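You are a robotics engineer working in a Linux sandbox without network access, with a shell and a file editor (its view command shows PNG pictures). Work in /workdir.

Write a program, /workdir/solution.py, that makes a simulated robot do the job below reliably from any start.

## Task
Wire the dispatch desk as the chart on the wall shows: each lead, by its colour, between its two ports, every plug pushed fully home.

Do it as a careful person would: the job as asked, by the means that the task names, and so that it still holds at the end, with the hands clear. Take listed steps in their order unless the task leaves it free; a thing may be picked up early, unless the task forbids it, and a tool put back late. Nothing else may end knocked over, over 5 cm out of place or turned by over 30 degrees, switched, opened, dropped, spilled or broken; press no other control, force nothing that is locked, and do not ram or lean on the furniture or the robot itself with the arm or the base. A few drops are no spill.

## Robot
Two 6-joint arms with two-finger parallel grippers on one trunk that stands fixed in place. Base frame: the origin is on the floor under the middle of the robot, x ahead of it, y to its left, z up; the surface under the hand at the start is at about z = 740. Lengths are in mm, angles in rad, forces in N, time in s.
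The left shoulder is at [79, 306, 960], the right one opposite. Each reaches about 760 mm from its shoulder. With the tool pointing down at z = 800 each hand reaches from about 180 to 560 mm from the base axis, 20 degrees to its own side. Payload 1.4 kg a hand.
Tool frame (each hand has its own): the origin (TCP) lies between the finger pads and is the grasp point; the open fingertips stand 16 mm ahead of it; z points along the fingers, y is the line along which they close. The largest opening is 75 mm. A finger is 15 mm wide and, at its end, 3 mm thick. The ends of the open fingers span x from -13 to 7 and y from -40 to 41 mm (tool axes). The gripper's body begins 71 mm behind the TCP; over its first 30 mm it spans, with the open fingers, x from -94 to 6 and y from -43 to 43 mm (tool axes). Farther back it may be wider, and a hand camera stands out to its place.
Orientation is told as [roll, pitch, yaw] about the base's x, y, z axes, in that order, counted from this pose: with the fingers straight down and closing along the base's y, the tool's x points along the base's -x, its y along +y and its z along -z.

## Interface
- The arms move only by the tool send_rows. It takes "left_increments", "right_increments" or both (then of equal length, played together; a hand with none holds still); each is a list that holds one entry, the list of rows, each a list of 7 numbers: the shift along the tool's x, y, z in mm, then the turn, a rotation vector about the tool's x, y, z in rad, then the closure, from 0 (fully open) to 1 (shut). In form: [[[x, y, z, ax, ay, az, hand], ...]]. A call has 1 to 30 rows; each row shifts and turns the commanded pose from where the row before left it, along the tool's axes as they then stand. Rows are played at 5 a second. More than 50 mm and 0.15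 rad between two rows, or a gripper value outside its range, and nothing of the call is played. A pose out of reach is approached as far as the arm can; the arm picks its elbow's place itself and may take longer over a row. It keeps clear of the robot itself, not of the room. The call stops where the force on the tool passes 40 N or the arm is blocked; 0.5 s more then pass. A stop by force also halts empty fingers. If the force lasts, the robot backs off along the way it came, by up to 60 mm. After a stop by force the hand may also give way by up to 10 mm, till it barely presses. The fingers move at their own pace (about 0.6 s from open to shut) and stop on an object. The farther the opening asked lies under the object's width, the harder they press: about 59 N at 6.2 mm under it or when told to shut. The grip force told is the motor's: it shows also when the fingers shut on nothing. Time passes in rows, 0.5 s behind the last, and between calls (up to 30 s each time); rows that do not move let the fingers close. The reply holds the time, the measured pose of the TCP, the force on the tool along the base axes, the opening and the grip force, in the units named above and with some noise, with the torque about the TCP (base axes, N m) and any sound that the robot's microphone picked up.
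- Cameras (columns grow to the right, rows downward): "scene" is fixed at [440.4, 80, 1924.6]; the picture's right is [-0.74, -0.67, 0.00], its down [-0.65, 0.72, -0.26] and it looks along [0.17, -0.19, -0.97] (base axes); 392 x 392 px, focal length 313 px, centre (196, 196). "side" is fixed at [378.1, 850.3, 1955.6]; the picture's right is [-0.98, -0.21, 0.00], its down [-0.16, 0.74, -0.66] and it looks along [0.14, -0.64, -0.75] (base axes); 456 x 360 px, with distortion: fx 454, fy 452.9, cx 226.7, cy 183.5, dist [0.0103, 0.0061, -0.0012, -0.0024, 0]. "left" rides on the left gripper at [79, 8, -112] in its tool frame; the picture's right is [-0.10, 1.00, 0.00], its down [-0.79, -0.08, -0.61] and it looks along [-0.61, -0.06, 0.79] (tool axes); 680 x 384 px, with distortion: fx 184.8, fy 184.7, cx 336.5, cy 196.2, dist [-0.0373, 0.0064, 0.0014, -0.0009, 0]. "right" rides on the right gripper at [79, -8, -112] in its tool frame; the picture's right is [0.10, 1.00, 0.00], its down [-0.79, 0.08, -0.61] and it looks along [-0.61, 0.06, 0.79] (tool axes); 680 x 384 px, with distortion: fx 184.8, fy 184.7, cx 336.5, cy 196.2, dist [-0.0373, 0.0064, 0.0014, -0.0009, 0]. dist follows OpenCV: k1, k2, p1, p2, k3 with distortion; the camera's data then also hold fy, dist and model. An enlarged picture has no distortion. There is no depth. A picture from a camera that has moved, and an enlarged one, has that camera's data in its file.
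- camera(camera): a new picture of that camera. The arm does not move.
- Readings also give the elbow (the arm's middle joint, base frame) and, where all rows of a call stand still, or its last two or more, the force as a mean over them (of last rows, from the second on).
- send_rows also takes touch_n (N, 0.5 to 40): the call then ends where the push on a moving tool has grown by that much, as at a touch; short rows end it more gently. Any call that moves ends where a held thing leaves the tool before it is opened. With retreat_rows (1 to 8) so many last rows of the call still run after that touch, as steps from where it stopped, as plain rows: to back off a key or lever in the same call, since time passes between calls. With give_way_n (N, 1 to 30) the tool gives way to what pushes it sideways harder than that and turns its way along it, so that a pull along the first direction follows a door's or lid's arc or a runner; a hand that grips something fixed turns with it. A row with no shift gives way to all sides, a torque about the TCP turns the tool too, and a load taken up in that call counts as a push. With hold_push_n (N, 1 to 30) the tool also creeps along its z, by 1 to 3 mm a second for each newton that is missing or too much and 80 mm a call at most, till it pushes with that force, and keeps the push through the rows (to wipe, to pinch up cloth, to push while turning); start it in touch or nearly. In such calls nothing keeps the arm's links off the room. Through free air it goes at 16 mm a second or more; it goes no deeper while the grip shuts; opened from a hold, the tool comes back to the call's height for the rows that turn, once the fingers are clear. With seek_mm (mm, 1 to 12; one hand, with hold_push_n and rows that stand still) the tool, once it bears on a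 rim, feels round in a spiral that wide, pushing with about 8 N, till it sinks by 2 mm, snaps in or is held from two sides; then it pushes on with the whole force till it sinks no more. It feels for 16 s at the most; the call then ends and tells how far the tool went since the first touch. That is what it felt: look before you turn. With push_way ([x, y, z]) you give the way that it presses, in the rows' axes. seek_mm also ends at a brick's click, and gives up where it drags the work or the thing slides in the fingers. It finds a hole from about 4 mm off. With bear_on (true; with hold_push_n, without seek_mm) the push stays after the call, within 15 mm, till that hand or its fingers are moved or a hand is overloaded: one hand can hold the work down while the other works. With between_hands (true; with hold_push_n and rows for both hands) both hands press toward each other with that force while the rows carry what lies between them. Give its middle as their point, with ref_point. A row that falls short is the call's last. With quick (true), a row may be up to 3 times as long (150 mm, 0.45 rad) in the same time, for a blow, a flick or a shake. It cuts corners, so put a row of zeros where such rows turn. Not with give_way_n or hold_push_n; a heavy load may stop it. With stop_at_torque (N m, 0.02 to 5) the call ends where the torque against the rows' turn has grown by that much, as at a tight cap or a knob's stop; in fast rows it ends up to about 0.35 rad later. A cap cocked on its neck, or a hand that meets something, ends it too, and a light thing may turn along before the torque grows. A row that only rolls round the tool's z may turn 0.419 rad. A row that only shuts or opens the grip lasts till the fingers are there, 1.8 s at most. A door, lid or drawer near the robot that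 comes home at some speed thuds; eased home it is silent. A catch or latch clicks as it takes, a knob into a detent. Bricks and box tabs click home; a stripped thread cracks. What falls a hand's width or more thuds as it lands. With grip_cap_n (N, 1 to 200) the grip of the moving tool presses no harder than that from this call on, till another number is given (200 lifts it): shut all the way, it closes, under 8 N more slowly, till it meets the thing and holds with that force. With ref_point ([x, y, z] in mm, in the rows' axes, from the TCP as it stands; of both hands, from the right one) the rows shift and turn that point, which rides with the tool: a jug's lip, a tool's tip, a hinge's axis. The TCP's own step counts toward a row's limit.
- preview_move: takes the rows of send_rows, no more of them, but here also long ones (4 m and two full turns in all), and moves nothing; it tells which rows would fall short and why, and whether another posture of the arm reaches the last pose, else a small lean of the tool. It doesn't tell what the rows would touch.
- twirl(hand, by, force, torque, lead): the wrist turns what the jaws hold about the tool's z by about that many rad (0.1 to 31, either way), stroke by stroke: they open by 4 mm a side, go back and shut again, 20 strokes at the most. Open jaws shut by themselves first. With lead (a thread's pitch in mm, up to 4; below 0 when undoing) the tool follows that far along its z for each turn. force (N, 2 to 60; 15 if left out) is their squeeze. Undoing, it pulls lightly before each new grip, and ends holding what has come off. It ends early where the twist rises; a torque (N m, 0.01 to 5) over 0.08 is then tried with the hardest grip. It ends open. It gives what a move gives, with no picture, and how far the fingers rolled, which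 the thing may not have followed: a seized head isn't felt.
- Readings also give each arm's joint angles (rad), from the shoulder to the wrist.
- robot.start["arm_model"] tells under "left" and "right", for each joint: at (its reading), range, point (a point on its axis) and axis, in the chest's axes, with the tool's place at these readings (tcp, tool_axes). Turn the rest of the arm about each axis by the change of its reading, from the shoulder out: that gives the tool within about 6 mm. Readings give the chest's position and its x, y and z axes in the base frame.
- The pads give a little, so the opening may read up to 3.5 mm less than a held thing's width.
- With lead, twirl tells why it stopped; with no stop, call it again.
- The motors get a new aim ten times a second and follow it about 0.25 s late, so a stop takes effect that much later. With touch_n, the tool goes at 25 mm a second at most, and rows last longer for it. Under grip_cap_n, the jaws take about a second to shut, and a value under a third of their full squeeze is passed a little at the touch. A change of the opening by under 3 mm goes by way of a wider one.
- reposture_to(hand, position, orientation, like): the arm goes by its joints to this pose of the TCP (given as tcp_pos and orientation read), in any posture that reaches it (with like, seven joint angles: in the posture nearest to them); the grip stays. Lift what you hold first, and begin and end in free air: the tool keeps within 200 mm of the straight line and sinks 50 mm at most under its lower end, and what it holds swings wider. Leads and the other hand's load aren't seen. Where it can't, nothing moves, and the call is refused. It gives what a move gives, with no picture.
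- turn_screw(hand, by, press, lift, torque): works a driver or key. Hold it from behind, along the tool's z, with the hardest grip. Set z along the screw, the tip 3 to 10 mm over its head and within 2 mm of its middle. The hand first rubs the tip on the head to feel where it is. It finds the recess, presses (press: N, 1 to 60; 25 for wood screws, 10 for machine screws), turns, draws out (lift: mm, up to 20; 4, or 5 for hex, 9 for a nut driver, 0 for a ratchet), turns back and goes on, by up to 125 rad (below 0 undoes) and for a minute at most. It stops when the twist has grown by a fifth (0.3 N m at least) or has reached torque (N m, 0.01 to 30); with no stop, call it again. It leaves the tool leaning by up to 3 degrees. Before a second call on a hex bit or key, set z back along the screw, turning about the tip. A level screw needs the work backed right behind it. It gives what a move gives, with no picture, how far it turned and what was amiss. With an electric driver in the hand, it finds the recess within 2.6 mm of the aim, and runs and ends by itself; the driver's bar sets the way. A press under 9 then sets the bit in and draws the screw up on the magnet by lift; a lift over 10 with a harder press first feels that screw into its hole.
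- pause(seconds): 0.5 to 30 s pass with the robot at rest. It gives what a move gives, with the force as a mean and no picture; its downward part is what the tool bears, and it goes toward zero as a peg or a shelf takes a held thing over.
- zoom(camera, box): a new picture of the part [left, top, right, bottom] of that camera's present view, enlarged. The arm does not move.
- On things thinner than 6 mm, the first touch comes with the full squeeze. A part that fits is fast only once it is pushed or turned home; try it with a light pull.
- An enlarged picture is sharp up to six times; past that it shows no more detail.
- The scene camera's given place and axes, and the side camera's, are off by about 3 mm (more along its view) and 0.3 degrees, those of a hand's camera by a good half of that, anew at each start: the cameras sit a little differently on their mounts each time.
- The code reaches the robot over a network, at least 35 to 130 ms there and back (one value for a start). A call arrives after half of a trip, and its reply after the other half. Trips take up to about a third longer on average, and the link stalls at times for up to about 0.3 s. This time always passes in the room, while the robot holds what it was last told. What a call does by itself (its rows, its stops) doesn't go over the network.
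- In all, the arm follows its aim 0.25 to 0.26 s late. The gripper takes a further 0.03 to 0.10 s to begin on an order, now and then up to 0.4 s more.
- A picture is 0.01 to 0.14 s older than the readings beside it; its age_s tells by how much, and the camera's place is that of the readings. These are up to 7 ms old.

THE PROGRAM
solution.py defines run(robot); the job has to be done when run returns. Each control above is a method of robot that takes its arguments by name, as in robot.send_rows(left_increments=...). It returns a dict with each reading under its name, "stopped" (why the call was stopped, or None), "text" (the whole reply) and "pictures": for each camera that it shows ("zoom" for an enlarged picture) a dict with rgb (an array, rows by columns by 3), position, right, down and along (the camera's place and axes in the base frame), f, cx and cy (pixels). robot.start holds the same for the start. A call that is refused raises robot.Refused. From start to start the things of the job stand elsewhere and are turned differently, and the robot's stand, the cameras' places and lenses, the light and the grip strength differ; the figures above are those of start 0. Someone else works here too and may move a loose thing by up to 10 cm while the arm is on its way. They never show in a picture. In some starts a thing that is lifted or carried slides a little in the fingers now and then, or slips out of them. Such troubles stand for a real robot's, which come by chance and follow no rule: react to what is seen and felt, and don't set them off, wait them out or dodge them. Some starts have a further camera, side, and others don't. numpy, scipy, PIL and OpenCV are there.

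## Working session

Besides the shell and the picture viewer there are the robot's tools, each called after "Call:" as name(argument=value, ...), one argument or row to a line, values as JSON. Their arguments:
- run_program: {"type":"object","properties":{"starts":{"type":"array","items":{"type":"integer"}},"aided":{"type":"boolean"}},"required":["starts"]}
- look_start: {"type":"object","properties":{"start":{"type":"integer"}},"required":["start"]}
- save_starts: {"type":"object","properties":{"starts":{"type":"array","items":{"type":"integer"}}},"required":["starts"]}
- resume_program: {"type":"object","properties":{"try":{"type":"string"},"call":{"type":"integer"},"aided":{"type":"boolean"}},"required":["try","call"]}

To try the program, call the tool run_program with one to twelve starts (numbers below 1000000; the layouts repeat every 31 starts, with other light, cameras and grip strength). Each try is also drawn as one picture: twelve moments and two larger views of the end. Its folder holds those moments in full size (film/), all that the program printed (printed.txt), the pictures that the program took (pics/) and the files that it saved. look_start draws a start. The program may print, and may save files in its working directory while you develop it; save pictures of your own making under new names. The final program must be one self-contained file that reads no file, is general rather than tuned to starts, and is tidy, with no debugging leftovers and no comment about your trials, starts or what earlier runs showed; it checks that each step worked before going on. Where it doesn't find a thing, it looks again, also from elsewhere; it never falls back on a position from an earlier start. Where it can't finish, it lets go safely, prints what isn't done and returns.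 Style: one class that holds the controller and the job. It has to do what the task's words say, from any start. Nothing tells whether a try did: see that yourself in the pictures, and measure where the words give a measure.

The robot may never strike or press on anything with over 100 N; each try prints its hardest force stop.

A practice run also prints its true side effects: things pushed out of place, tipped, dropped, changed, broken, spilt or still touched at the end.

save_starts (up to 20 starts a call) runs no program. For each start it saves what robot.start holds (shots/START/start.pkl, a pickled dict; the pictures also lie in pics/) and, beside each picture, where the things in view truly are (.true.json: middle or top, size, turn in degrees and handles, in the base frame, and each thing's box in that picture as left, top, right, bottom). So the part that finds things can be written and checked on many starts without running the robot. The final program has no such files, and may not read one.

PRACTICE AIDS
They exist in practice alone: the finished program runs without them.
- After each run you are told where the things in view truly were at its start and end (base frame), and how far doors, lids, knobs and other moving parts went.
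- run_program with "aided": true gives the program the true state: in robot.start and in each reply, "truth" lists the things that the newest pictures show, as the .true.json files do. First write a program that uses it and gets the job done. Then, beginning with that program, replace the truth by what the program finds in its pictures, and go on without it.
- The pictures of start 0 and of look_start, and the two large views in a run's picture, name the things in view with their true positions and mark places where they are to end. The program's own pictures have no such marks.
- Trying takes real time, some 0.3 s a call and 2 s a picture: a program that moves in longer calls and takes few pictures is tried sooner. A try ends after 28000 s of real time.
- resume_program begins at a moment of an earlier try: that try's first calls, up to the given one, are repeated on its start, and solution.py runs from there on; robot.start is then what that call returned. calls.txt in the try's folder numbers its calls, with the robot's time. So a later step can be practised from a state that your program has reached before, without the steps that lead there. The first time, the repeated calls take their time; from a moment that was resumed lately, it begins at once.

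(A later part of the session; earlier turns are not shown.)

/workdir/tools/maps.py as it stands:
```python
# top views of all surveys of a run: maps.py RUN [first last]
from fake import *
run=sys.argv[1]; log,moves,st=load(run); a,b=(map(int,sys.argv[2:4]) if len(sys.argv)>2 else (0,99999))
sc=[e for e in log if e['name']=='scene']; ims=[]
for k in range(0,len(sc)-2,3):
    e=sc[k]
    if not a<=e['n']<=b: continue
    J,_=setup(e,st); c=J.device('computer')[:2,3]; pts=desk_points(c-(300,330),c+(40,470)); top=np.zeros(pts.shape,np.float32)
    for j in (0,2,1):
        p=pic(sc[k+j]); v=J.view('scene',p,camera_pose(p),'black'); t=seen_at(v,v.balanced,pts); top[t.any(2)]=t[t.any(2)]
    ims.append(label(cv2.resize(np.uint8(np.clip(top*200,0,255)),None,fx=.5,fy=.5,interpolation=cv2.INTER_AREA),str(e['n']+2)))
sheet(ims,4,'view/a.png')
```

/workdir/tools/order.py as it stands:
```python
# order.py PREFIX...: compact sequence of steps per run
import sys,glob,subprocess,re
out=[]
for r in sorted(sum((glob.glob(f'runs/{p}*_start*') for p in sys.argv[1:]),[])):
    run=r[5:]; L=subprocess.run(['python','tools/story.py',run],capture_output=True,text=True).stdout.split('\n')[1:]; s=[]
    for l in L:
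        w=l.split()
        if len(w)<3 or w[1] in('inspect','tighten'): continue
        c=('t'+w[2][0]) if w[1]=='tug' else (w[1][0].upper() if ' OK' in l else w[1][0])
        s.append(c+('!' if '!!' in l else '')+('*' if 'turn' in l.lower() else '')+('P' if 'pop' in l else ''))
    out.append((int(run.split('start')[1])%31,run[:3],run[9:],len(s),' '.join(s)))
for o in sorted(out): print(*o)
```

Call:
run_program(
  starts=[29981,31004,31998,33000,34002,35008,36005,37010,37986,39020,40003,41003],
  aided=true,
)

```text
start 29981: the program ran to its end; ended at 1195 s after 937 calls; force stops 0; side effects: none; picture: runs/031_start29981/film.png
truly, at the start (base frame, mm): white lead middle [364.0, -45.0, 744.0]; white plug middle [378.0, 98.0, 745.0], turned -13.0 degrees; white plug middle [390.0, -185.0, 747.0], turned -159.0 degrees; red lead middle [343.0, -202.0, 745.0]; red plug middle [445.0, -72.0, 746.0], turned -56.0 degrees; red plug middle [303.0, -370.0, 746.0], turned 175.0 degrees; yellow lead middle [376.0, -160.0, 743.0]; yellow plug middle [376.0, -13.0, 746.0], turned 0.0 degrees; yellow plug middle [376.0, -307.0, 746.0], turned 180.0 degrees; black lead middle [464.0, -134.0, 743.0]; black plug middle [463.0, 51.0, 746.0], turned 0.0 degrees; black plug middle [462.0, -320.0, 746.0], turned 180.0 degrees; green lead middle [315.0, -48.0, 742.0]; green plug middle [360.0, 197.0, 745.0], turned -8.0 degrees; green plug middle [280.0, -294.0, 745.0], turned -176.0 degrees; postal scale middle [593.0, -320.0, 780.0], turned -92.0 degrees
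truly, at the end (base frame, mm): white lead middle [426.0, -258.0, 770.0]; white plug middle [506.0, -215.0, 780.0], turned -90.0 degrees; white plug middle [497.0, -317.0, 780.0], turned -92.0 degrees; red lead middle [409.0, 112.0, 760.0]; red plug middle [497.0, 152.0, 779.0], turned -89.0 degrees; red plug middle [506.0, 70.0, 780.0], turned -89.0 degrees; yellow lead middle [427.0, -52.0, 769.0]; yellow plug middle [508.0, -20.0, 780.0], turned -90.0 degrees; yellow plug middle [508.0, -86.0, 780.0], turned -90.0 degrees; black lead middle [416.0, -62.0, 761.0]; black plug middle [506.0, 25.0, 779.0], turned -91.0 degrees; black plug middle [506.0, -129.0, 780.0], turned -88.0 degrees; green lead middle [421.0, 20.0, 770.0]; green plug middle [496.0, 212.0, 780.0], turned -90.0 degrees; green plug middle [506.0, -171.0, 780.0], turned -91.0 degrees; brown order box left front ear middle [326.0, -543.0, 741.0], turned to -0.0 degrees (shut 90.0, open 0.0)
truly, parts that move: brown order box left front ear turns from 90 (shut) to 0 (open) degrees: -0 at the start, -0 to -0 on the way, -0 at the end; brown order box left inner wall turns from 90 (shut) to 0 (open) degrees: -0 at the start, -0 to -0 on the way, -0 at the end

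start 31004: the program ran to its end; ended at 1159 s after 928 calls; force stops 0; side effects: none; picture: runs/031_start31004/film.png
truly, at the start (base frame, mm): white lead middle [364.0, -45.0, 744.0]; white plug middle [378.0, 98.0, 745.0], turned -13.0 degrees; white plug middle [390.0, -185.0, 747.0], turned -159.0 degrees; red lead middle [343.0, -202.0, 745.0]; red plug middle [445.0, -72.0, 746.0], turned -56.0 degrees; red plug middle [303.0, -370.0, 746.0], turned 175.0 degrees; yellow lead middle [376.0, -160.0, 743.0]; yellow plug middle [376.0, -13.0, 746.0], turned 0.0 degrees; yellow plug middle [376.0, -307.0, 746.0], turned 180.0 degrees; black lead middle [464.0, -134.0, 743.0]; black plug middle [463.0, 51.0, 746.0], turned 0.0 degrees; black plug middle [462.0, -320.0, 746.0], turned 180.0 degrees; green lead middle [315.0, -48.0, 742.0]; green plug middle [360.0, 197.0, 745.0], turned -8.0 degrees; green plug middle [280.0, -294.0, 745.0], turned -176.0 degrees; brown order box left inner wall middle [395.0, -480.0, 741.0], turned to -0.0 degrees (shut 90.0, open 0.0)
truly, at the end (base frame, mm): white lead middle [425.0, -258.0, 772.0]; white plug middle [506.0, -214.0, 780.0], turned -90.0 degrees; white plug middle [497.0, -317.0, 780.0], turned -92.0 degrees; red lead middle [409.0, 114.0, 760.0]; red plug middle [498.0, 152.0, 779.0], turned -90.0 degrees; red plug middle [506.0, 70.0, 779.0], turned -90.0 degrees; yellow lead middle [428.0, -61.0, 773.0]; yellow plug middle [507.0, -20.0, 780.0], turned -90.0 degrees; yellow plug middle [508.0, -85.0, 780.0], turned -90.0 degrees; black lead middle [416.0, -64.0, 760.0]; black plug middle [505.0, 25.0, 779.0], turned -90.0 degrees; black plug middle [506.0, -128.0,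 780.0], turned -89.0 degrees; green lead middle [419.0, 12.0, 770.0]; green plug middle [496.0, 211.0, 780.0], turned -89.0 degrees; green plug middle [506.0, -171.0, 780.0], turned -90.0 degrees; brown order box left front ear middle [326.0, -543.0, 741.0], turned to -0.0 degrees (shut 90.0, open 0.0)
truly, parts that move: brown order box left inner wall turns from 90 (shut) to 0 (open) degrees: -0 at the start, -0 to -0 on the way, -0 at the end; brown order box left front ear turns from 90 (shut) to 0 (open) degrees: -0 at the start, -0 to -0 on the way, -0 at the end

start 31998: the program ran to its end; ended at 1219 s after 973 calls; force stops 0; side effects: none; picture: runs/031_start31998/film.png
truly, at the start (base frame, mm): white lead middle [240.0, -80.0, 743.0]; white plug middle [242.0, 66.0, 745.0], turned -1.0 degrees; white plug middle [239.0, -224.0, 745.0], turned 179.0 degrees; red lead middle [393.0, -74.0, 744.0]; red plug middle [356.0, 96.0, 746.0], turned 4.0 degrees; red plug middle [459.0, -237.0, 746.0], turned -153.0 degrees; yellow lead middle [326.0, -160.0, 743.0]; yellow plug middle [325.0, -13.0, 746.0], turned 2.0 degrees; yellow plug middle [326.0, -307.0, 746.0], turned 180.0 degrees; black lead middle [363.0, -179.0, 743.0]; black plug middle [338.0, 5.0, 746.0], turned 14.0 degrees; black plug middle [367.0, -364.0, 746.0], turned -180.0 degrees; green lead middle [419.0, -213.0, 742.0]; green plug middle [406.0, 36.0, 745.0], turned 3.0 degrees; green plug middle [429.0, -463.0, 745.0], turned -177.0 degrees; brown order box left inner wall middle [345.0, -480.0, 741.0], turned to -0.0 degrees (shut 90.0, open 0.0)
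truly, at the end (base frame, mm): white lead middle [373.0, -260.0, 773.0]; white plug middle [456.0, -214.0, 780.0], turned -90.0 degrees; white plug middle [442.0, -320.0, 780.0], turned -92.0 degrees; red lead middle [358.0, 84.0, 761.0]; red plug middle [444.0, 136.0, 780.0], turned -73.0 degrees; red plug middle [456.0, 70.0, 779.0], turned -88.0 degrees; yellow lead middle [377.0, -54.0, 767.0]; yellow plug middle [457.0, -20.0, 780.0], turned -90.0 degrees; yellow plug middle [458.0, -86.0, 780.0], turned -90.0 degrees; black lead middle [402.0, -39.0, 773.0]; black plug middle [456.0, 25.0, 780.0], turned -90.0 degrees; black plug middle [456.0, -128.0, 780.0], turned 91.0 degrees; green lead middle [354.0, 9.0, 764.0]; green plug middle [424.0, 193.0, 780.0], turned -72.0 degrees; green plug middle [456.0, -172.0, 780.0], turned -90.0 degrees; brown order box left front ear middle [276.0, -543.0, 741.0], turned to -0.0 degrees (shut 90.0, open 0.0)
truly, parts that move: brown order box left inner wall turns from 90 (shut) to 0 (open) degrees: -0 at the start, -0 to -0 on the way, -0 at the end; brown order box left front ear turns from 90 (shut) to 0 (open) degrees: -0 at the start, -0 to -0 on the way, -0 at the end
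Setback: the black plug did not go into the power.

start 33000: the program ran to its end; ended at 2201 s after 1424 calls; force stops 0; side effects: black lead is still touched; picture: runs/031_start33000/film.png
truly, at the start (base frame, mm): white lead middle [446.0, -51.0, 743.0]; white plug middle [400.0, 86.0, 745.0], turned 17.0 degrees; white plug middle [488.0, -189.0, 745.0], turned -167.0 degrees; red lead middle [471.0, -197.0, 745.0]; red plug middle [455.0, -22.0, 747.0], turned 3.0 degrees; red plug middle [480.0, -371.0, 746.0], turned -179.0 degrees; yellow lead middle [377.0, -157.0, 743.0]; yellow plug middle [377.0, -10.0, 746.0], turned 0.0 degrees; yellow plug middle [378.0, -305.0, 746.0], turned -180.0 degrees; black lead middle [408.0, -160.0, 743.0]; black plug middle [407.0, 26.0, 746.0], turned 1.0 degrees; black plug middle [407.0, -346.0, 746.0], turned 180.0 degrees; green lead middle [450.0, -56.0, 744.0]; green plug middle [417.0, 191.0, 745.0], turned 6.0 degrees; green plug middle [493.0, -302.0, 746.0], turned -166.0 degrees; brown order box left inner wall middle [395.0, -480.0, 741.0], turned to -0.0 degrees (shut 90.0, open 0.0)
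truly, at the end (base frame, mm): white lead middle [434.0, -250.0, 762.0]; white plug middle [499.0, -209.0, 779.0], turned -89.0 degrees; white plug middle [499.0, -321.0, 780.0], turned -90.0 degrees; red lead middle [434.0, 88.0, 760.0]; red plug middle [500.0, 143.0, 779.0], turned -89.0 degrees; red plug middle [504.0, 71.0, 780.0], turned -91.0 degrees; yellow lead middle [427.0, -57.0, 768.0]; yellow plug middle [507.0, -20.0, 780.0], turned -89.0 degrees; yellow plug middle [507.0, -80.0, 780.0], turned -90.0 degrees; black lead middle [411.0, -52.0, 760.0]; black plug middle [506.0, 25.0, 780.0], turned -90.0 degrees; black plug middle [504.0, -122.0, 780.0], turned -92.0 degrees; green lead middle [405.0, -127.0, 757.0]; green plug middle [430.0, 33.0, 745.0], turned -49.0 degrees; green plug middle [499.0, -165.0, 780.0], turned -93.0 degrees; thermal printer middle [604.0, 176.0, 808.0], turned -89.0 degrees
truly, parts that move: brown order box left inner wall turns from 90 (shut) to 0 (open) degrees: -0 at the start, -0 to -0 on the way, 0 at the end; brown order box left front ear turns from 90 (shut) to 0 (open) degrees: -0 at the start, -0 to -0 on the way, -0 at the end
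Setback: something held the right arm back.
Setback: something held the right arm back.
Setback: the green plug does not lie as it was seen.
Setback: the fingers did not close on the green plug.
Setback: the green plug lies out of the wrist's reach.
Setback: the green plug does not lie as it was seen.
Setback: something lies under the fingers.
Setback: something lies under the fingers.
Setback: the fingers did not close on the green plug.
Setback: the fingers did not close on the green plug.
Setback: something held the right arm back.
Setback: something held the right arm back.
time cap

start 34002: the program ran to its end; ended at 1291 s after 980 calls; force stops 0; side effects: none; picture: runs/031_start34002/film.png
truly, at the start (base frame, mm): white lead middle [234.0, -149.0, 743.0]; white plug middle [238.0, -4.0, 745.0], turned -2.0 degrees; white plug middle [229.0, -293.0, 745.0], turned 178.0 degrees; red lead middle [424.0, -198.0, 743.0]; red plug middle [418.0, -23.0, 746.0], turned 2.0 degrees; red plug middle [431.0, -374.0, 746.0], turned -178.0 degrees; yellow lead middle [326.0, -110.0, 743.0]; yellow plug middle [326.0, 37.0, 746.0], turned 0.0 degrees; yellow plug middle [326.0, -257.0, 746.0], turned 180.0 degrees; black lead middle [347.0, -8.0, 743.0]; black plug middle [320.0, 176.0, 746.0], turned 8.0 degrees; black plug middle [372.0, -192.0, 746.0], turned -172.0 degrees; green lead middle [388.0, -111.0, 742.0]; green plug middle [406.0, 138.0, 745.0], turned -4.0 degrees; green plug middle [369.0, -361.0, 745.0], turned 176.0 degrees; small computer middle [545.0, -100.0, 776.0], turned -90.0 degrees
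truly, at the end (base frame, mm): white lead middle [387.0, -220.0, 772.0]; white plug middle [456.0, -165.0, 780.0], turned -90.0 degrees; white plug middle [470.0, -272.0, 780.0], turned -89.0 degrees; red lead middle [356.0, 139.0, 761.0]; red plug middle [442.0, 186.0, 780.0], turned -78.0 degrees; red plug middle [456.0, 120.0, 780.0], turned -91.0 degrees; yellow lead middle [377.0, -3.0, 770.0]; yellow plug middle [457.0, 30.0, 780.0], turned -90.0 degrees; yellow plug middle [458.0, -35.0, 780.0], turned -90.0 degrees; black lead middle [364.0, -3.0, 761.0]; black plug middle [456.0, 75.0, 780.0], turned -90.0 degrees; black plug middle [456.0, -79.0, 780.0], turned -89.0 degrees; green lead middle [400.0, 57.0, 774.0]; green plug middle [428.0, 244.0, 780.0], turned 102.0 degrees; green plug middle [456.0, -121.0, 780.0], turned -90.0 degrees; brown order box left front ear middle [276.0, -493.0, 741.0], turned to -0.0 degrees (shut 90.0, open 0.0)
truly, parts that move: brown order box left front ear turns from 90 (shut) to 0 (open) degrees: -0 at the start, -0 to -0 on the way, -0 at the end; brown order box left inner wall turns from 90 (shut) to 0 (open) degrees: -0 at the start, -0 to -0 on the way, -0 at the end

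start 35008: the program ran to its end; ended at 1227 s after 977 calls; force stops 0; side effects: none; picture: runs/031_start35008/film.png
truly, at the start (base frame, mm): white lead middle [244.0, 8.0, 743.0]; white plug middle [240.0, 154.0, 745.0], turned 1.0 degrees; white plug middle [247.0, -136.0, 745.0], turned -179.0 degrees; red lead middle [352.0, -159.0, 743.0]; red plug middle [412.0, 6.0, 746.0], turned -20.0 degrees; red plug middle [295.0, -326.0, 746.0], turned 162.0 degrees; yellow lead middle [347.0, -100.0, 745.0]; yellow plug middle [326.0, 45.0, 746.0], turned 1.0 degrees; yellow plug middle [391.0, -241.0, 748.0], turned -158.0 degrees; black lead middle [373.0, -99.0, 744.0]; black plug middle [364.0, 86.0, 746.0], turned 1.0 degrees; black plug middle [366.0, -282.0, 746.0], turned 168.0 degrees; green lead middle [428.0, -36.0, 742.0]; green plug middle [430.0, 213.0, 745.0], turned -1.0 degrees; green plug middle [426.0, -287.0, 745.0], turned 179.0 degrees; brown order box left inner wall middle [345.0, -430.0, 741.0], turned to -0.0 degrees (shut 90.0, open 0.0)
truly, at the end (base frame, mm): white lead middle [373.0, -206.0, 772.0]; white plug middle [456.0, -164.0, 780.0], turned -90.0 degrees; white plug middle [442.0, -265.0, 780.0], turned -92.0 degrees; red lead middle [384.0, 188.0, 771.0]; red plug middle [469.0, 199.0, 780.0], turned -90.0 degrees; red plug middle [456.0, 120.0, 780.0], turned -90.0 degrees; yellow lead middle [379.0, -2.0, 761.0]; yellow plug middle [457.0, 30.0, 780.0], turned -90.0 degrees; yellow plug middle [458.0, -36.0, 780.0], turned -89.0 degrees; black lead middle [364.0, -3.0, 758.0]; black plug middle [456.0, 75.0, 779.0], turned -89.0 degrees; black plug middle [456.0, -79.0, 779.0], turned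 -90.0 degrees; green lead middle [380.0, 70.0, 764.0]; green plug middle [468.0, 259.0, 780.0], turned -90.0 degrees; green plug middle [456.0, -121.0, 780.0], turned -90.0 degrees; brown order box left front ear middle [276.0, -493.0, 741.0], turned to -0.0 degrees (shut 90.0, open 0.0)
truly, parts that move: brown order box left inner wall turns from 90 (shut) to 0 (open) degrees: -0 at the start, -0 to -0 on the way, -0 at the end; brown order box left front ear turns from 90 (shut) to 0 (open) degrees: -0 at the start, -0 to -0 on the way, -0 at the end

start 36005: the program ran to its end; ended at 1017 s after 802 calls; force stops 0; side effects: none; picture: runs/031_start36005/film.png
truly, at the start (base frame, mm): white lead middle [263.0, -178.0, 743.0]; white plug middle [261.0, -32.0, 745.0], turned 1.0 degrees; white plug middle [265.0, -322.0, 745.0], turned -179.0 degrees; red lead middle [294.0, -160.0, 743.0]; red plug middle [295.0, 16.0, 746.0], turned 0.0 degrees; red plug middle [295.0, -336.0, 746.0], turned -180.0 degrees; yellow lead middle [326.0, -160.0, 743.0]; yellow plug middle [326.0, -12.0, 746.0], turned 1.0 degrees; yellow plug middle [326.0, -307.0, 746.0], turned -180.0 degrees; black lead middle [345.0, -146.0, 745.0]; black plug middle [332.0, 25.0, 746.0], turned 24.0 degrees; black plug middle [244.0, -277.0, 746.0], turned 118.0 degrees; green lead middle [357.0, -154.0, 742.0]; green plug middle [363.0, 94.0, 745.0], turned -5.0 degrees; green plug middle [360.0, -404.0, 745.0], turned 177.0 degrees; brown order box left inner wall middle [345.0, -480.0, 741.0], turned to -0.0 degrees (shut 90.0, open 0.0)
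truly, at the end (base frame, mm): white lead middle [362.0, -250.0, 772.0]; white plug middle [456.0, -214.0, 780.0], turned -90.0 degrees; white plug middle [418.0, -316.0, 780.0], turned -97.0 degrees; red lead middle [369.0, 116.0, 761.0]; red plug middle [466.0, 148.0, 780.0], turned -89.0 degrees; red plug middle [456.0, 70.0, 780.0], turned -91.0 degrees; yellow lead middle [383.0, -37.0, 766.0]; yellow plug middle [457.0, -20.0, 780.0], turned -90.0 degrees; yellow plug middle [458.0, -85.0, 780.0], turned -90.0 degrees; black lead middle [363.0, -44.0, 761.0]; black plug middle [456.0, 25.0, 779.0], turned -89.0 degrees; black plug middle [456.0, -128.0, 780.0], turned -89.0 degrees; green lead middle [382.0, 20.0, 757.0]; green plug middle [464.0, 208.0, 780.0], turned -89.0 degrees; green plug middle [456.0, -171.0, 780.0], turned -90.0 degrees; brown order box left front ear middle [276.0, -543.0, 741.0], turned to -0.0 degrees (shut 90.0, open 0.0)
truly, parts that move: brown order box left inner wall turns from 90 (shut) to 0 (open) degrees: -0 at the start, -0 to -0 on the way, -0 at the end; brown order box left front ear turns from 90 (shut) to 0 (open) degrees: -0 at the start, -0 to -0 on the way, -0 at the end

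start 37010: the program ran to its end; ended at 1204 s after 990 calls; force stops 0; side effects: none; picture: runs/031_start37010/film.png
truly, at the start (base frame, mm): white lead middle [300.0, -107.0, 743.0]; white plug middle [304.0, 39.0, 745.0], turned -2.0 degrees; white plug middle [296.0, -251.0, 745.0], turned 178.0 degrees; red lead middle [343.0, -137.0, 743.0]; red plug middle [345.0, 39.0, 746.0], turned 0.0 degrees; red plug middle [343.0, -312.0, 746.0], turned 180.0 degrees; yellow lead middle [466.0, -138.0, 743.0]; yellow plug middle [455.0, 9.0, 746.0], turned 4.0 degrees; yellow plug middle [478.0, -286.0, 746.0], turned -176.0 degrees; black lead middle [391.0, -157.0, 743.0]; black plug middle [383.0, 28.0, 746.0], turned 2.0 degrees; black plug middle [397.0, -343.0, 746.0], turned -178.0 degrees; green lead middle [320.0, -69.0, 742.0]; green plug middle [337.0, 180.0, 745.0], turned -4.0 degrees; green plug middle [302.0, -319.0, 745.0], turned 176.0 degrees; brown order box left inner wall middle [395.0, -480.0, 741.0], turned to -0.0 degrees (shut 90.0, open 0.0)
truly, at the end (base frame, mm): white lead middle [429.0, -260.0, 772.0]; white plug middle [506.0, -214.0, 780.0], turned -90.0 degrees; white plug middle [505.0, -315.0, 780.0], turned -90.0 degrees; red lead middle [399.0, 101.0, 761.0]; red plug middle [478.0, 147.0, 780.0], turned -86.0 degrees; red plug middle [506.0, 70.0, 780.0], turned -90.0 degrees; yellow lead middle [426.0, -52.0, 770.0]; yellow plug middle [508.0, -20.0, 780.0], turned -90.0 degrees; yellow plug middle [508.0, -85.0, 780.0], turned -90.0 degrees; black lead middle [413.0, -48.0, 760.0]; black plug middle [506.0, 26.0, 780.0], turned -91.0 degrees; black plug middle [506.0, -128.0, 780.0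], turned -90.0 degrees; green lead middle [406.0, 14.0, 765.0]; green plug middle [473.0, 207.0, 780.0], turned -87.0 degrees; green plug middle [506.0, -171.0, 780.0], turned -90.0 degrees; brown order box left front ear middle [326.0, -543.0, 741.0], turned to -0.0 degrees (shut 90.0, open 0.0)
truly, parts that move: brown order box left inner wall turns from 90 (shut) to 0 (open) degrees: -0 at the start, -0 to -0 on the way, -0 at the end; brown order box left front ear turns from 90 (shut) to 0 (open) degrees: -0 at the start, -0 to -0 on the way, -0 at the end
Setback: the white plug has tipped in the fingers.

start 37986: the program ran to its end; ended at 1136 s after 913 calls; force stops 0; side effects: none; picture: runs/031_start37986/film.png
truly, at the start (base frame, mm): white lead middle [259.0, 59.0, 744.0]; white plug middle [267.0, 204.0, 745.0], turned -1.0 degrees; white plug middle [238.0, -83.0, 745.0], turned 167.0 degrees; red lead middle [259.0, -46.0, 744.0]; red plug middle [280.0, 127.0, 746.0], turned -7.0 degrees; red plug middle [243.0, -221.0, 746.0], turned 173.0 degrees; yellow lead middle [327.0, -36.0, 743.0]; yellow plug middle [328.0, 112.0, 746.0], turned 0.0 degrees; yellow plug middle [327.0, -183.0, 746.0], turned 180.0 degrees; black lead middle [401.0, 21.0, 743.0]; black plug middle [386.0, 206.0, 746.0], turned 4.0 degrees; black plug middle [414.0, -164.0, 746.0], turned -176.0 degrees; green lead middle [430.0, -46.0, 742.0]; green plug middle [439.0, 203.0, 745.0], turned -2.0 degrees; green plug middle [421.0, -297.0, 745.0], turned 178.0 degrees; thermal printer middle [557.0, 274.0, 808.0], turned -90.0 degrees
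truly, at the end (base frame, mm): white lead middle [383.0, -156.0, 771.0]; white plug middle [455.0, -114.0, 780.0], turned -90.0 degrees; white plug middle [462.0, -215.0, 780.0], turned -93.0 degrees; red lead middle [363.0, 201.0, 760.0]; red plug middle [452.0, 245.0, 780.0], turned -90.0 degrees; red plug middle [456.0, 170.0, 780.0], turned -90.0 degrees; yellow lead middle [376.0, 47.0, 770.0]; yellow plug middle [458.0, 80.0, 780.0], turned -90.0 degrees; yellow plug middle [458.0, 15.0, 780.0], turned -90.0 degrees; black lead middle [364.0, 53.0, 761.0]; black plug middle [456.0, 125.0, 779.0], turned -91.0 degrees; black plug middle [456.0, -28.0, 780.0], turned -89.0 degrees; green lead middle [374.0, 118.0, 757.0]; green plug middle [452.0, 305.0, 780.0], turned -90.0 degrees; green plug middle [456.0, -71.0, 780.0], turned -90.0 degrees; brown order box left front ear middle [276.0, -443.0, 741.0], turned to -0.0 degrees (shut 90.0, open 0.0)
truly, parts that move: brown order box left inner wall turns from 90 (shut) to 0 (open) degrees: -0 at the start, -0 to -0 on the way, -0 at the end; brown order box left front ear turns from 90 (shut) to 0 (open) degrees: -0 at the start, -0 to -0 on the way, -0 at the end

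start 39020: the program ran to its end; ended at 1146 s after 919 calls; force stops 0; side effects: none; picture: runs/031_start39020/film.png
truly, at the start (base frame, mm): white lead middle [296.0, -154.0, 744.0]; white plug middle [311.0, -11.0, 746.0], turned -11.0 degrees; white plug middle [302.0, -298.0, 745.0], turned -174.0 degrees; red lead middle [294.0, -46.0, 744.0]; red plug middle [312.0, 128.0, 746.0], turned -8.0 degrees; red plug middle [272.0, -220.0, 746.0], turned 170.0 degrees; yellow lead middle [381.0, -109.0, 744.0]; yellow plug middle [399.0, 37.0, 747.0], turned -11.0 degrees; yellow plug middle [376.0, -256.0, 746.0], turned 180.0 degrees; black lead middle [449.0, -31.0, 743.0]; black plug middle [479.0, 153.0, 746.0], turned -8.0 degrees; black plug middle [411.0, -212.0, 746.0], turned 167.0 degrees; green lead middle [405.0, -106.0, 742.0]; green plug middle [363.0, 139.0, 745.0], turned 10.0 degrees; green plug middle [447.0, -353.0, 745.0], turned -171.0 degrees; brown order box left inner wall middle [395.0, -430.0, 741.0], turned to -0.0 degrees (shut 90.0, open 0.0)
truly, at the end (base frame, mm): white lead middle [432.0, -200.0, 771.0]; white plug middle [506.0, -165.0, 780.0], turned -90.0 degrees; white plug middle [504.0, -265.0, 780.0], turned -90.0 degrees; red lead middle [417.0, 150.0, 761.0]; red plug middle [513.0, 196.0, 780.0], turned -88.0 degrees; red plug middle [506.0, 120.0, 780.0], turned -90.0 degrees; yellow lead middle [426.0, -2.0, 770.0]; yellow plug middle [507.0, 30.0, 780.0], turned -90.0 degrees; yellow plug middle [508.0, -35.0, 780.0], turned -90.0 degrees; black lead middle [414.0, 4.0, 757.0]; black plug middle [505.0, 76.0, 779.0], turned -90.0 degrees; black plug middle [506.0, -78.0, 779.0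], turned -90.0 degrees; green lead middle [424.0, 71.0, 762.0]; green plug middle [509.0, 256.0, 780.0], turned -88.0 degrees; green plug middle [506.0, -121.0, 780.0], turned -90.0 degrees; brown order box left front ear middle [326.0, -493.0, 741.0], turned to -0.0 degrees (shut 90.0, open 0.0)
truly, parts that move: brown order box left inner wall turns from 90 (shut) to 0 (open) degrees: -0 at the start, -0 to -0 on the way, -0 at the end; brown order box left front ear turns from 90 (shut) to 0 (open) degrees: -0 at the start, -0 to -0 on the way, -0 at the end
Setback: something held the left arm back.

start 40003: the program ran to its end; ended at 1186 s after 931 calls; force stops 0; side effects: none; picture: runs/031_start40003/film.png
truly, at the start (base frame, mm): white lead middle [303.0, 3.0, 743.0]; white plug middle [293.0, 148.0, 745.0], turned 4.0 degrees; white plug middle [314.0, -141.0, 745.0], turned -176.0 degrees; red lead middle [331.0, -35.0, 743.0]; red plug middle [328.0, 141.0, 746.0], turned 1.0 degrees; red plug middle [336.0, -211.0, 746.0], turned -179.0 degrees; yellow lead middle [376.0, -10.0, 743.0]; yellow plug middle [376.0, 138.0, 746.0], turned 0.0 degrees; yellow plug middle [376.0, -157.0, 746.0], turned -180.0 degrees; black lead middle [432.0, -73.0, 744.0]; black plug middle [486.0, 105.0, 746.0], turned -14.0 degrees; black plug middle [395.0, -254.0, 746.0], turned 177.0 degrees; green lead middle [453.0, -60.0, 742.0]; green plug middle [441.0, 187.0, 745.0], turned -2.0 degrees; green plug middle [465.0, -309.0, 745.0], turned -177.0 degrees; brown order box left inner wall middle [395.0, -330.0, 741.0], turned to -0.0 degrees (shut 90.0, open 0.0)
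truly, at the end (base frame, mm): white lead middle [416.0, -109.0, 772.0]; white plug middle [506.0, -65.0, 780.0], turned -89.0 degrees; white plug middle [476.0, -171.0, 780.0], turned -89.0 degrees; red lead middle [409.0, 259.0, 763.0]; red plug middle [500.0, 295.0, 780.0], turned -90.0 degrees; red plug middle [506.0, 220.0, 780.0], turned -90.0 degrees; yellow lead middle [427.0, 104.0, 770.0]; yellow plug middle [507.0, 130.0, 780.0], turned -90.0 degrees; yellow plug middle [508.0, 65.0, 780.0], turned -90.0 degrees; black lead middle [414.0, 89.0, 762.0]; black plug middle [506.0, 175.0, 780.0], turned -90.0 degrees; black plug middle [506.0, 22.0, 780.0], turned -90.0 degrees; green lead middle [415.0, 164.0, 765.0]; green plug middle [498.0, 355.0, 780.0], turned -89.0 degrees; green plug middle [506.0, -21.0, 780.0], turned -90.0 degrees; brown order box front wall middle [325.0, -488.0, 741.0], turned to 0.0 degrees (shut 90.0, open 0.0)
truly, parts that move: brown order box left inner wall turns from 90 (shut) to 0 (open) degrees: -0 at the start, -0 to -0 on the way, -0 at the end; brown order box front wall turns from 90 (shut) to 0 (open) degrees: 0 at the start, 0 to 0 on the way, 0 at the end; brown order box left front ear turns from 90 (shut) to 0 (open) degrees: -0 at the start, -0 to -0 on the way, -0 at the end

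start 41003: the program ran to its end; ended at 1005 s after 839 calls; force stops 0; side effects: none; picture: runs/031_start41003/film.png
truly, at the start (base frame, mm): white lead middle [247.0, -189.0, 744.0]; white plug middle [260.0, -44.0, 745.0], turned -7.0 degrees; white plug middle [240.0, -333.0, 745.0], turned 177.0 degrees; red lead middle [254.0, -146.0, 743.0]; red plug middle [239.0, 28.0, 746.0], turned 0.0 degrees; red plug middle [276.0, -320.0, 746.0], turned -174.0 degrees; yellow lead middle [326.0, -160.0, 743.0]; yellow plug middle [326.0, -12.0, 746.0], turned 0.0 degrees; yellow plug middle [326.0, -307.0, 746.0], turned -180.0 degrees; black lead middle [394.0, -59.0, 743.0]; black plug middle [358.0, 123.0, 746.0], turned 10.0 degrees; black plug middle [448.0, -237.0, 746.0], turned -158.0 degrees; green lead middle [408.0, -138.0, 743.0]; green plug middle [395.0, 111.0, 745.0], turned 3.0 degrees; green plug middle [421.0, -387.0, 745.0], turned -176.0 degrees; postal scale middle [550.0, -315.0, 780.0], turned -90.0 degrees
truly, at the end (base frame, mm): white lead middle [379.0, -260.0, 772.0]; white plug middle [456.0, -214.0, 780.0], turned -90.0 degrees; white plug middle [455.0, -315.0, 780.0], turned -90.0 degrees; red lead middle [373.0, 124.0, 761.0]; red plug middle [472.0, 153.0, 780.0], turned -94.0 degrees; red plug middle [456.0, 70.0, 780.0], turned -90.0 degrees; yellow lead middle [376.0, -52.0, 769.0]; yellow plug middle [457.0, -20.0, 780.0], turned -90.0 degrees; yellow plug middle [458.0, -85.0, 780.0], turned -90.0 degrees; black lead middle [364.0, -47.0, 760.0]; black plug middle [456.0, 25.0, 780.0], turned -91.0 degrees; black plug middle [456.0, -128.0, 780.0], turned -90.0 degrees; green lead middle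 [390.0, 24.0, 761.0]; green plug middle [475.0, 213.0, 780.0], turned -94.0 degrees; green plug middle [456.0, -171.0, 780.0], turned -90.0 degrees; brown order box left front ear middle [276.0, -543.0, 741.0], turned to -0.0 degrees (shut 90.0, open 0.0)
truly, parts that move: brown order box left front ear turns from 90 (shut) to 0 (open) degrees: -0 at the start, -0 to -0 on the way, -0 at the end; brown order box left inner wall turns from 90 (shut) to 0 (open) degrees: -0 at the start, -0 to -0 on the way, -0 at the end
```

```bash
cd /workdir; python tools/order.py 031; python tools/story.py 031_start33000 | cut -c1-260; python tools/maps.py 031_start33000 0 12
```

```text
4 031 29981 14 B B r R r R W W Y Y g G g G
4 031 31004 14 B B r R r R W W Y Y g G g G
6 031 31998 13 R r R Y Y G G b! B B w W W
9 031 35008 15 Y Y B B g G G r R tr r R w W W
11 031 37986 14 Y Y B B g G G r R r R w W W
13 031 40003 15 b B b B Y Y g G G r R R w W W
14 031 36005 13 b B B g G g G Y Y R R W W
16 031 33000 37 r R r R Y Y W tw W tg! tg! tgP W W G g! g! tg tg g! tg B B g! g! tg g! g! tg g! tg tg tg g! g! tg g
21 031 41003 11 Y Y B B G G W W r R R
22 031 39020 15 Y Y B b B g G G W W r R tr! r R
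26 031 34002 14 R r R G g G Y Y B tb B W w W
27 031 37010 15 Y Y B B R r R g G g G w W w! W
031_start33000
31/87 red printer R 20 0 14 0 6 CR 166 447 -22 93: h.99 d-5 d0.9 w10.6 LAY 355 133 746 20 0 0 r 161  d-3.3
90/162 red printer L 40 0 19 0 10 0 352 141 39: h.99 d0.1 w10.6 m1.7. m1.7. m1.9. OK
132/216 red power R 0 0 7 0 6 CR 182 401 -154 -85: h.99 d-1.7 d0.7 w10.6 LAY 333 -105 746 -80 0 0 r 142  d1.7
168/266 red power L 40 0 19 0 10 0 331 -124 -107: h.99 d1.1 w10.6 m2.0. m1.8. m1.8 OK
212/328 yellow power R 40 0 19 0 10 0 367 -11 89: h.96 d0.6 w13.1 m1.9. m1.7. m1.9. OK
254/387 yellow computer L 40 0 19 0 10 0 345 -226 -100: h.98 d1.3 w13.2 m2.0. m1.8. m2.0 OK
297/448 white scale R 40 0 19 14 10 84 479 -191 -76: h.99 d-1.9 w13.1 m1.7. m1.4. m1.5 OK BYHAND
368/547 tug white 430 -277 745.: d-0.9 w2.6
395/587 white computer R 40 0 19 0 6 CR 114 360 -173 82: h.78 d3.1 d-1 w15.6 m0.8. m1.3. m1.2 OK
457/662 tug green 413 -364.2 74: d-1.3 w2 !!something held the right arm back
482/696 tug green 373.1 -321.1 : d-1.5 w0.7 !!something held the right arm back
503/726 tug green 377.6 -310.1 : d2.2 w2 ! ['heard: pop'] ! ['heard: pop']
532/765 inspect red printer:.0.5
534/770 inspect red power:.1.
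536/773 inspect yellow power:.0.5
539/785 inspect yellow computer:.-1.
541/787 inspect white computer:.?
543/790 inspect white scale:.?
549/797 white scale R 40 0 23 0 6 CR 84 437 -209 -45: h.96(p0 r20) h.98(p0 r20) d-0.7 d-0 w12.8 m1.6. m1.5. m1.6. OK
611/872 white computer R 40 0 19 0 6 CR 50 409 -88 81: h.76(p18 r-7) h.67(p15 r-8) d-0.9 d-0.1 w15.7 m1.3. m1.5. m1.5. m1.5 OK
690/963 green computer R 40 0 19 0 10 0 379 -318 -90: h.98 d0 w15.7 m2.1. m1.5. m1.6. OK
752/1034 green printer R 20 180 14 0 6 177 419 -169 160: h.44 !!the green plug does not lie as it was BYHAND
770/1077 green printer R 20 0 7 0 6 CR 176 448 34 113: h.89(p1 r89) h.85(p0 r-88) d-5.8 d0.3 w1.8 !!the fingers did not close on the gree BYHAND
808/1148 tug green 463.8 51.3 742: d-0.6 w3.1 BYHAND
841/1208 tug green 474.1 53.9 744: d-0.7 w1.8
865/1240 green printer L 46 0 19 0 6 51 432 -188 -1: h.64(p1 r65) h.66(p9 r-74) !!the green plug lies out of the wrist' BYHAND
887/1290 tug green 484.7 50.9 744: d-0.5 w3.4
909/1328 black computer R 40 0 19 0 10 0 407 -440 -97: h.83 d-0.1 w10.6 m1.5. m0.9. m0.5. OK
972/1398 black power L 40 0 19 0 10 0 368 -14 36: h.97 d0.7 w10.2 m1.0. m1.2. m1.0 OK
1026/1462 green printer R 46 180 7 0 10 258 451 -183 -163: h.69(p19 r-36) h.47(p5 r-21) !!the green plug does not lie as it was BYHAND
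1046/1510 green printer R 20 180 7 0 10 281 468 -166 -164: h.88(p-24 r72) d14.5 !!something lies under the fingers BYHAND
1068/1556 tug green 441.5 -145.4 : d2.7 w1.8 BYHAND
1099/1613 green printer R 20 180 7 0 10 362 461 -174 -157: h.84(p-9 r70) h.78(p-12 r64) d25.9 !!something lies under the fingers BYHAND
1122/1660 green printer R 40 180 7 0 10 345 460 -170 -160: h.64 h.64 d0.1 w1.6 !!the fingers did not close on the gree
1140/1689 tug green 446.5 -173.4 : d3.5 w2.2 BYHAND
1170/1745 green printer R 20 180 7 0 10 187 434 -140 -163: h.68(p-6 r-87) h.72(p-1 r-87) d-0.4 w2.2 !!the fingers did not close on the gree BYHAND
1224/1884 tug green 460 -154 745.: d1.6 w1.8 BYHAND
1256/1940 tug green 472 -111 745.: d1.3 w1.8 BYHAND
1287/1996 tug green 367 -196 745.: d1.4 w1.9
1309/2026 green printer R 20 0 19 -14 10 268 485 105 92: h.74 d-1.7 w12.8 LAY 388 118 745 20 0 0 r 149  !!something held the right arm back d2
1343/2079 green printer R 20 0 14 -14 10 223 474 101 92: h.83 d-1.8 w13.2 LAY 377 136 745 20 0 0 r 134  !!something held the right arm back d3.8
1384/2140 tug green 442.9 120.8 74: d0.5 w1.7
1411/2178 green printer L 40 0 23 0 6 CR 98 423 35 32: f? h.82 d-0.1Traceback (most recent call last):
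  File "/workdir/tools/maps.py", line 12, in <module>
    sheet(ims,4,'view/a.png')
    ~~~~~^^^^^^^^^^^^^^^^^^^^
  File "/workdir/tools/lib.py", line 17, in sheet
    h=max(i.shape[0] for i in ims); w=max(i.shape[1] for i in ims); rows=-(-len(ims)//cols)
ValueError: max() iterable argument is empty
```

View /workdir/view/a.png

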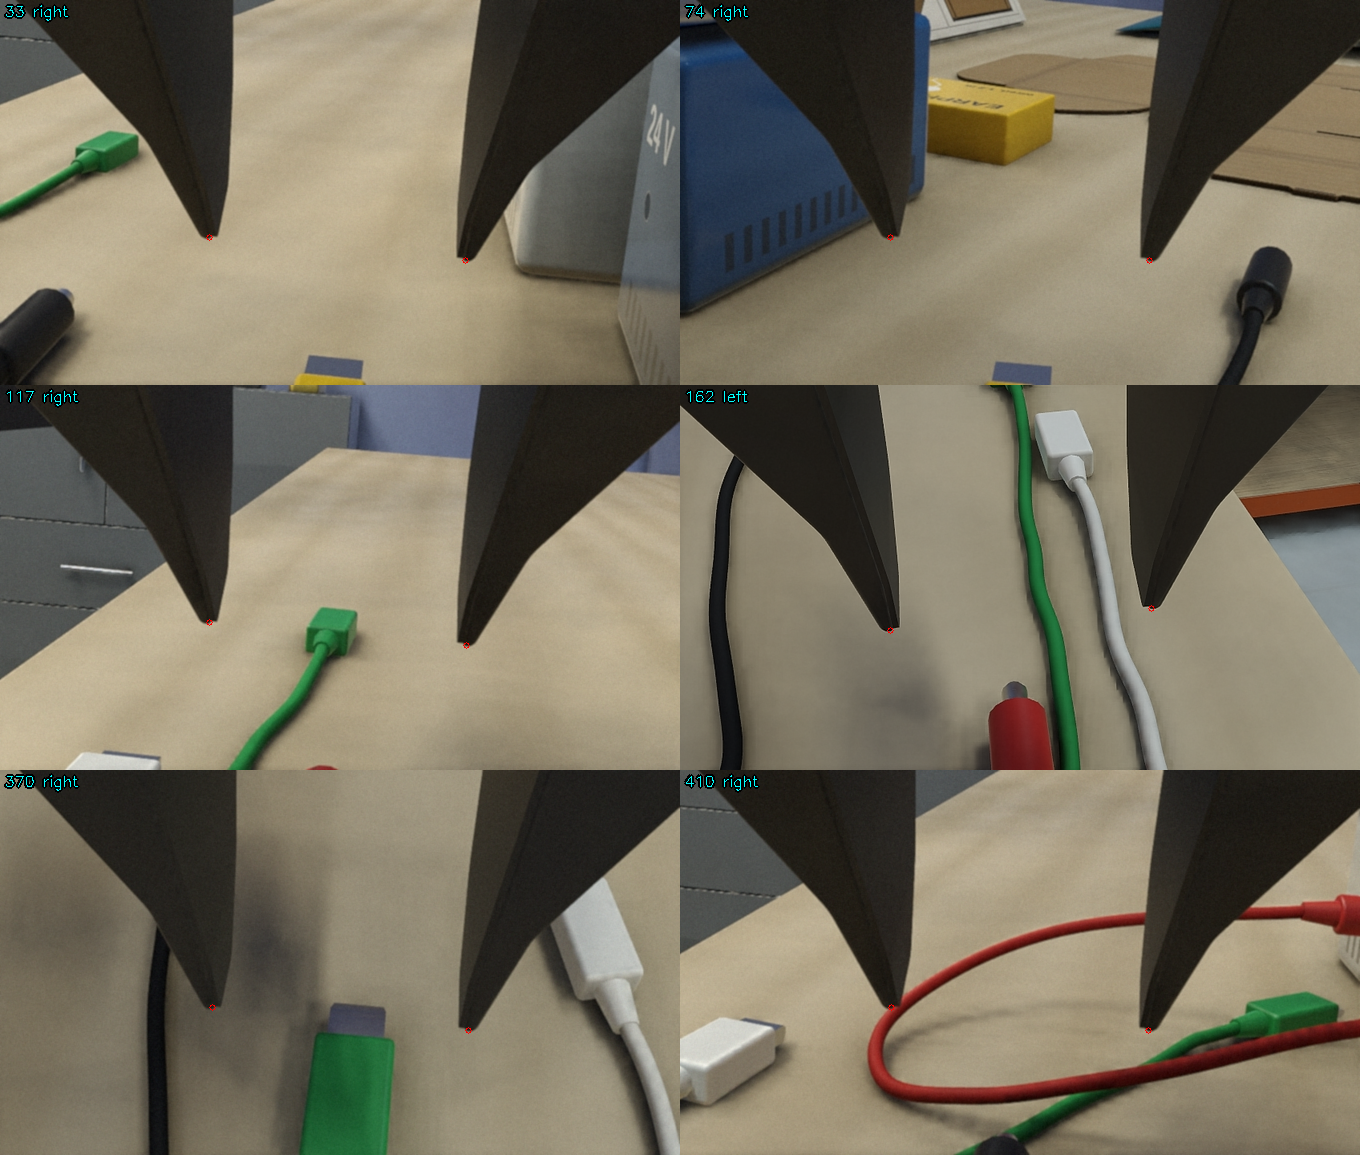

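```bash
cd /workdir && python tools/maps.py 031_start33000 0 900
```

```text
(no output)
```

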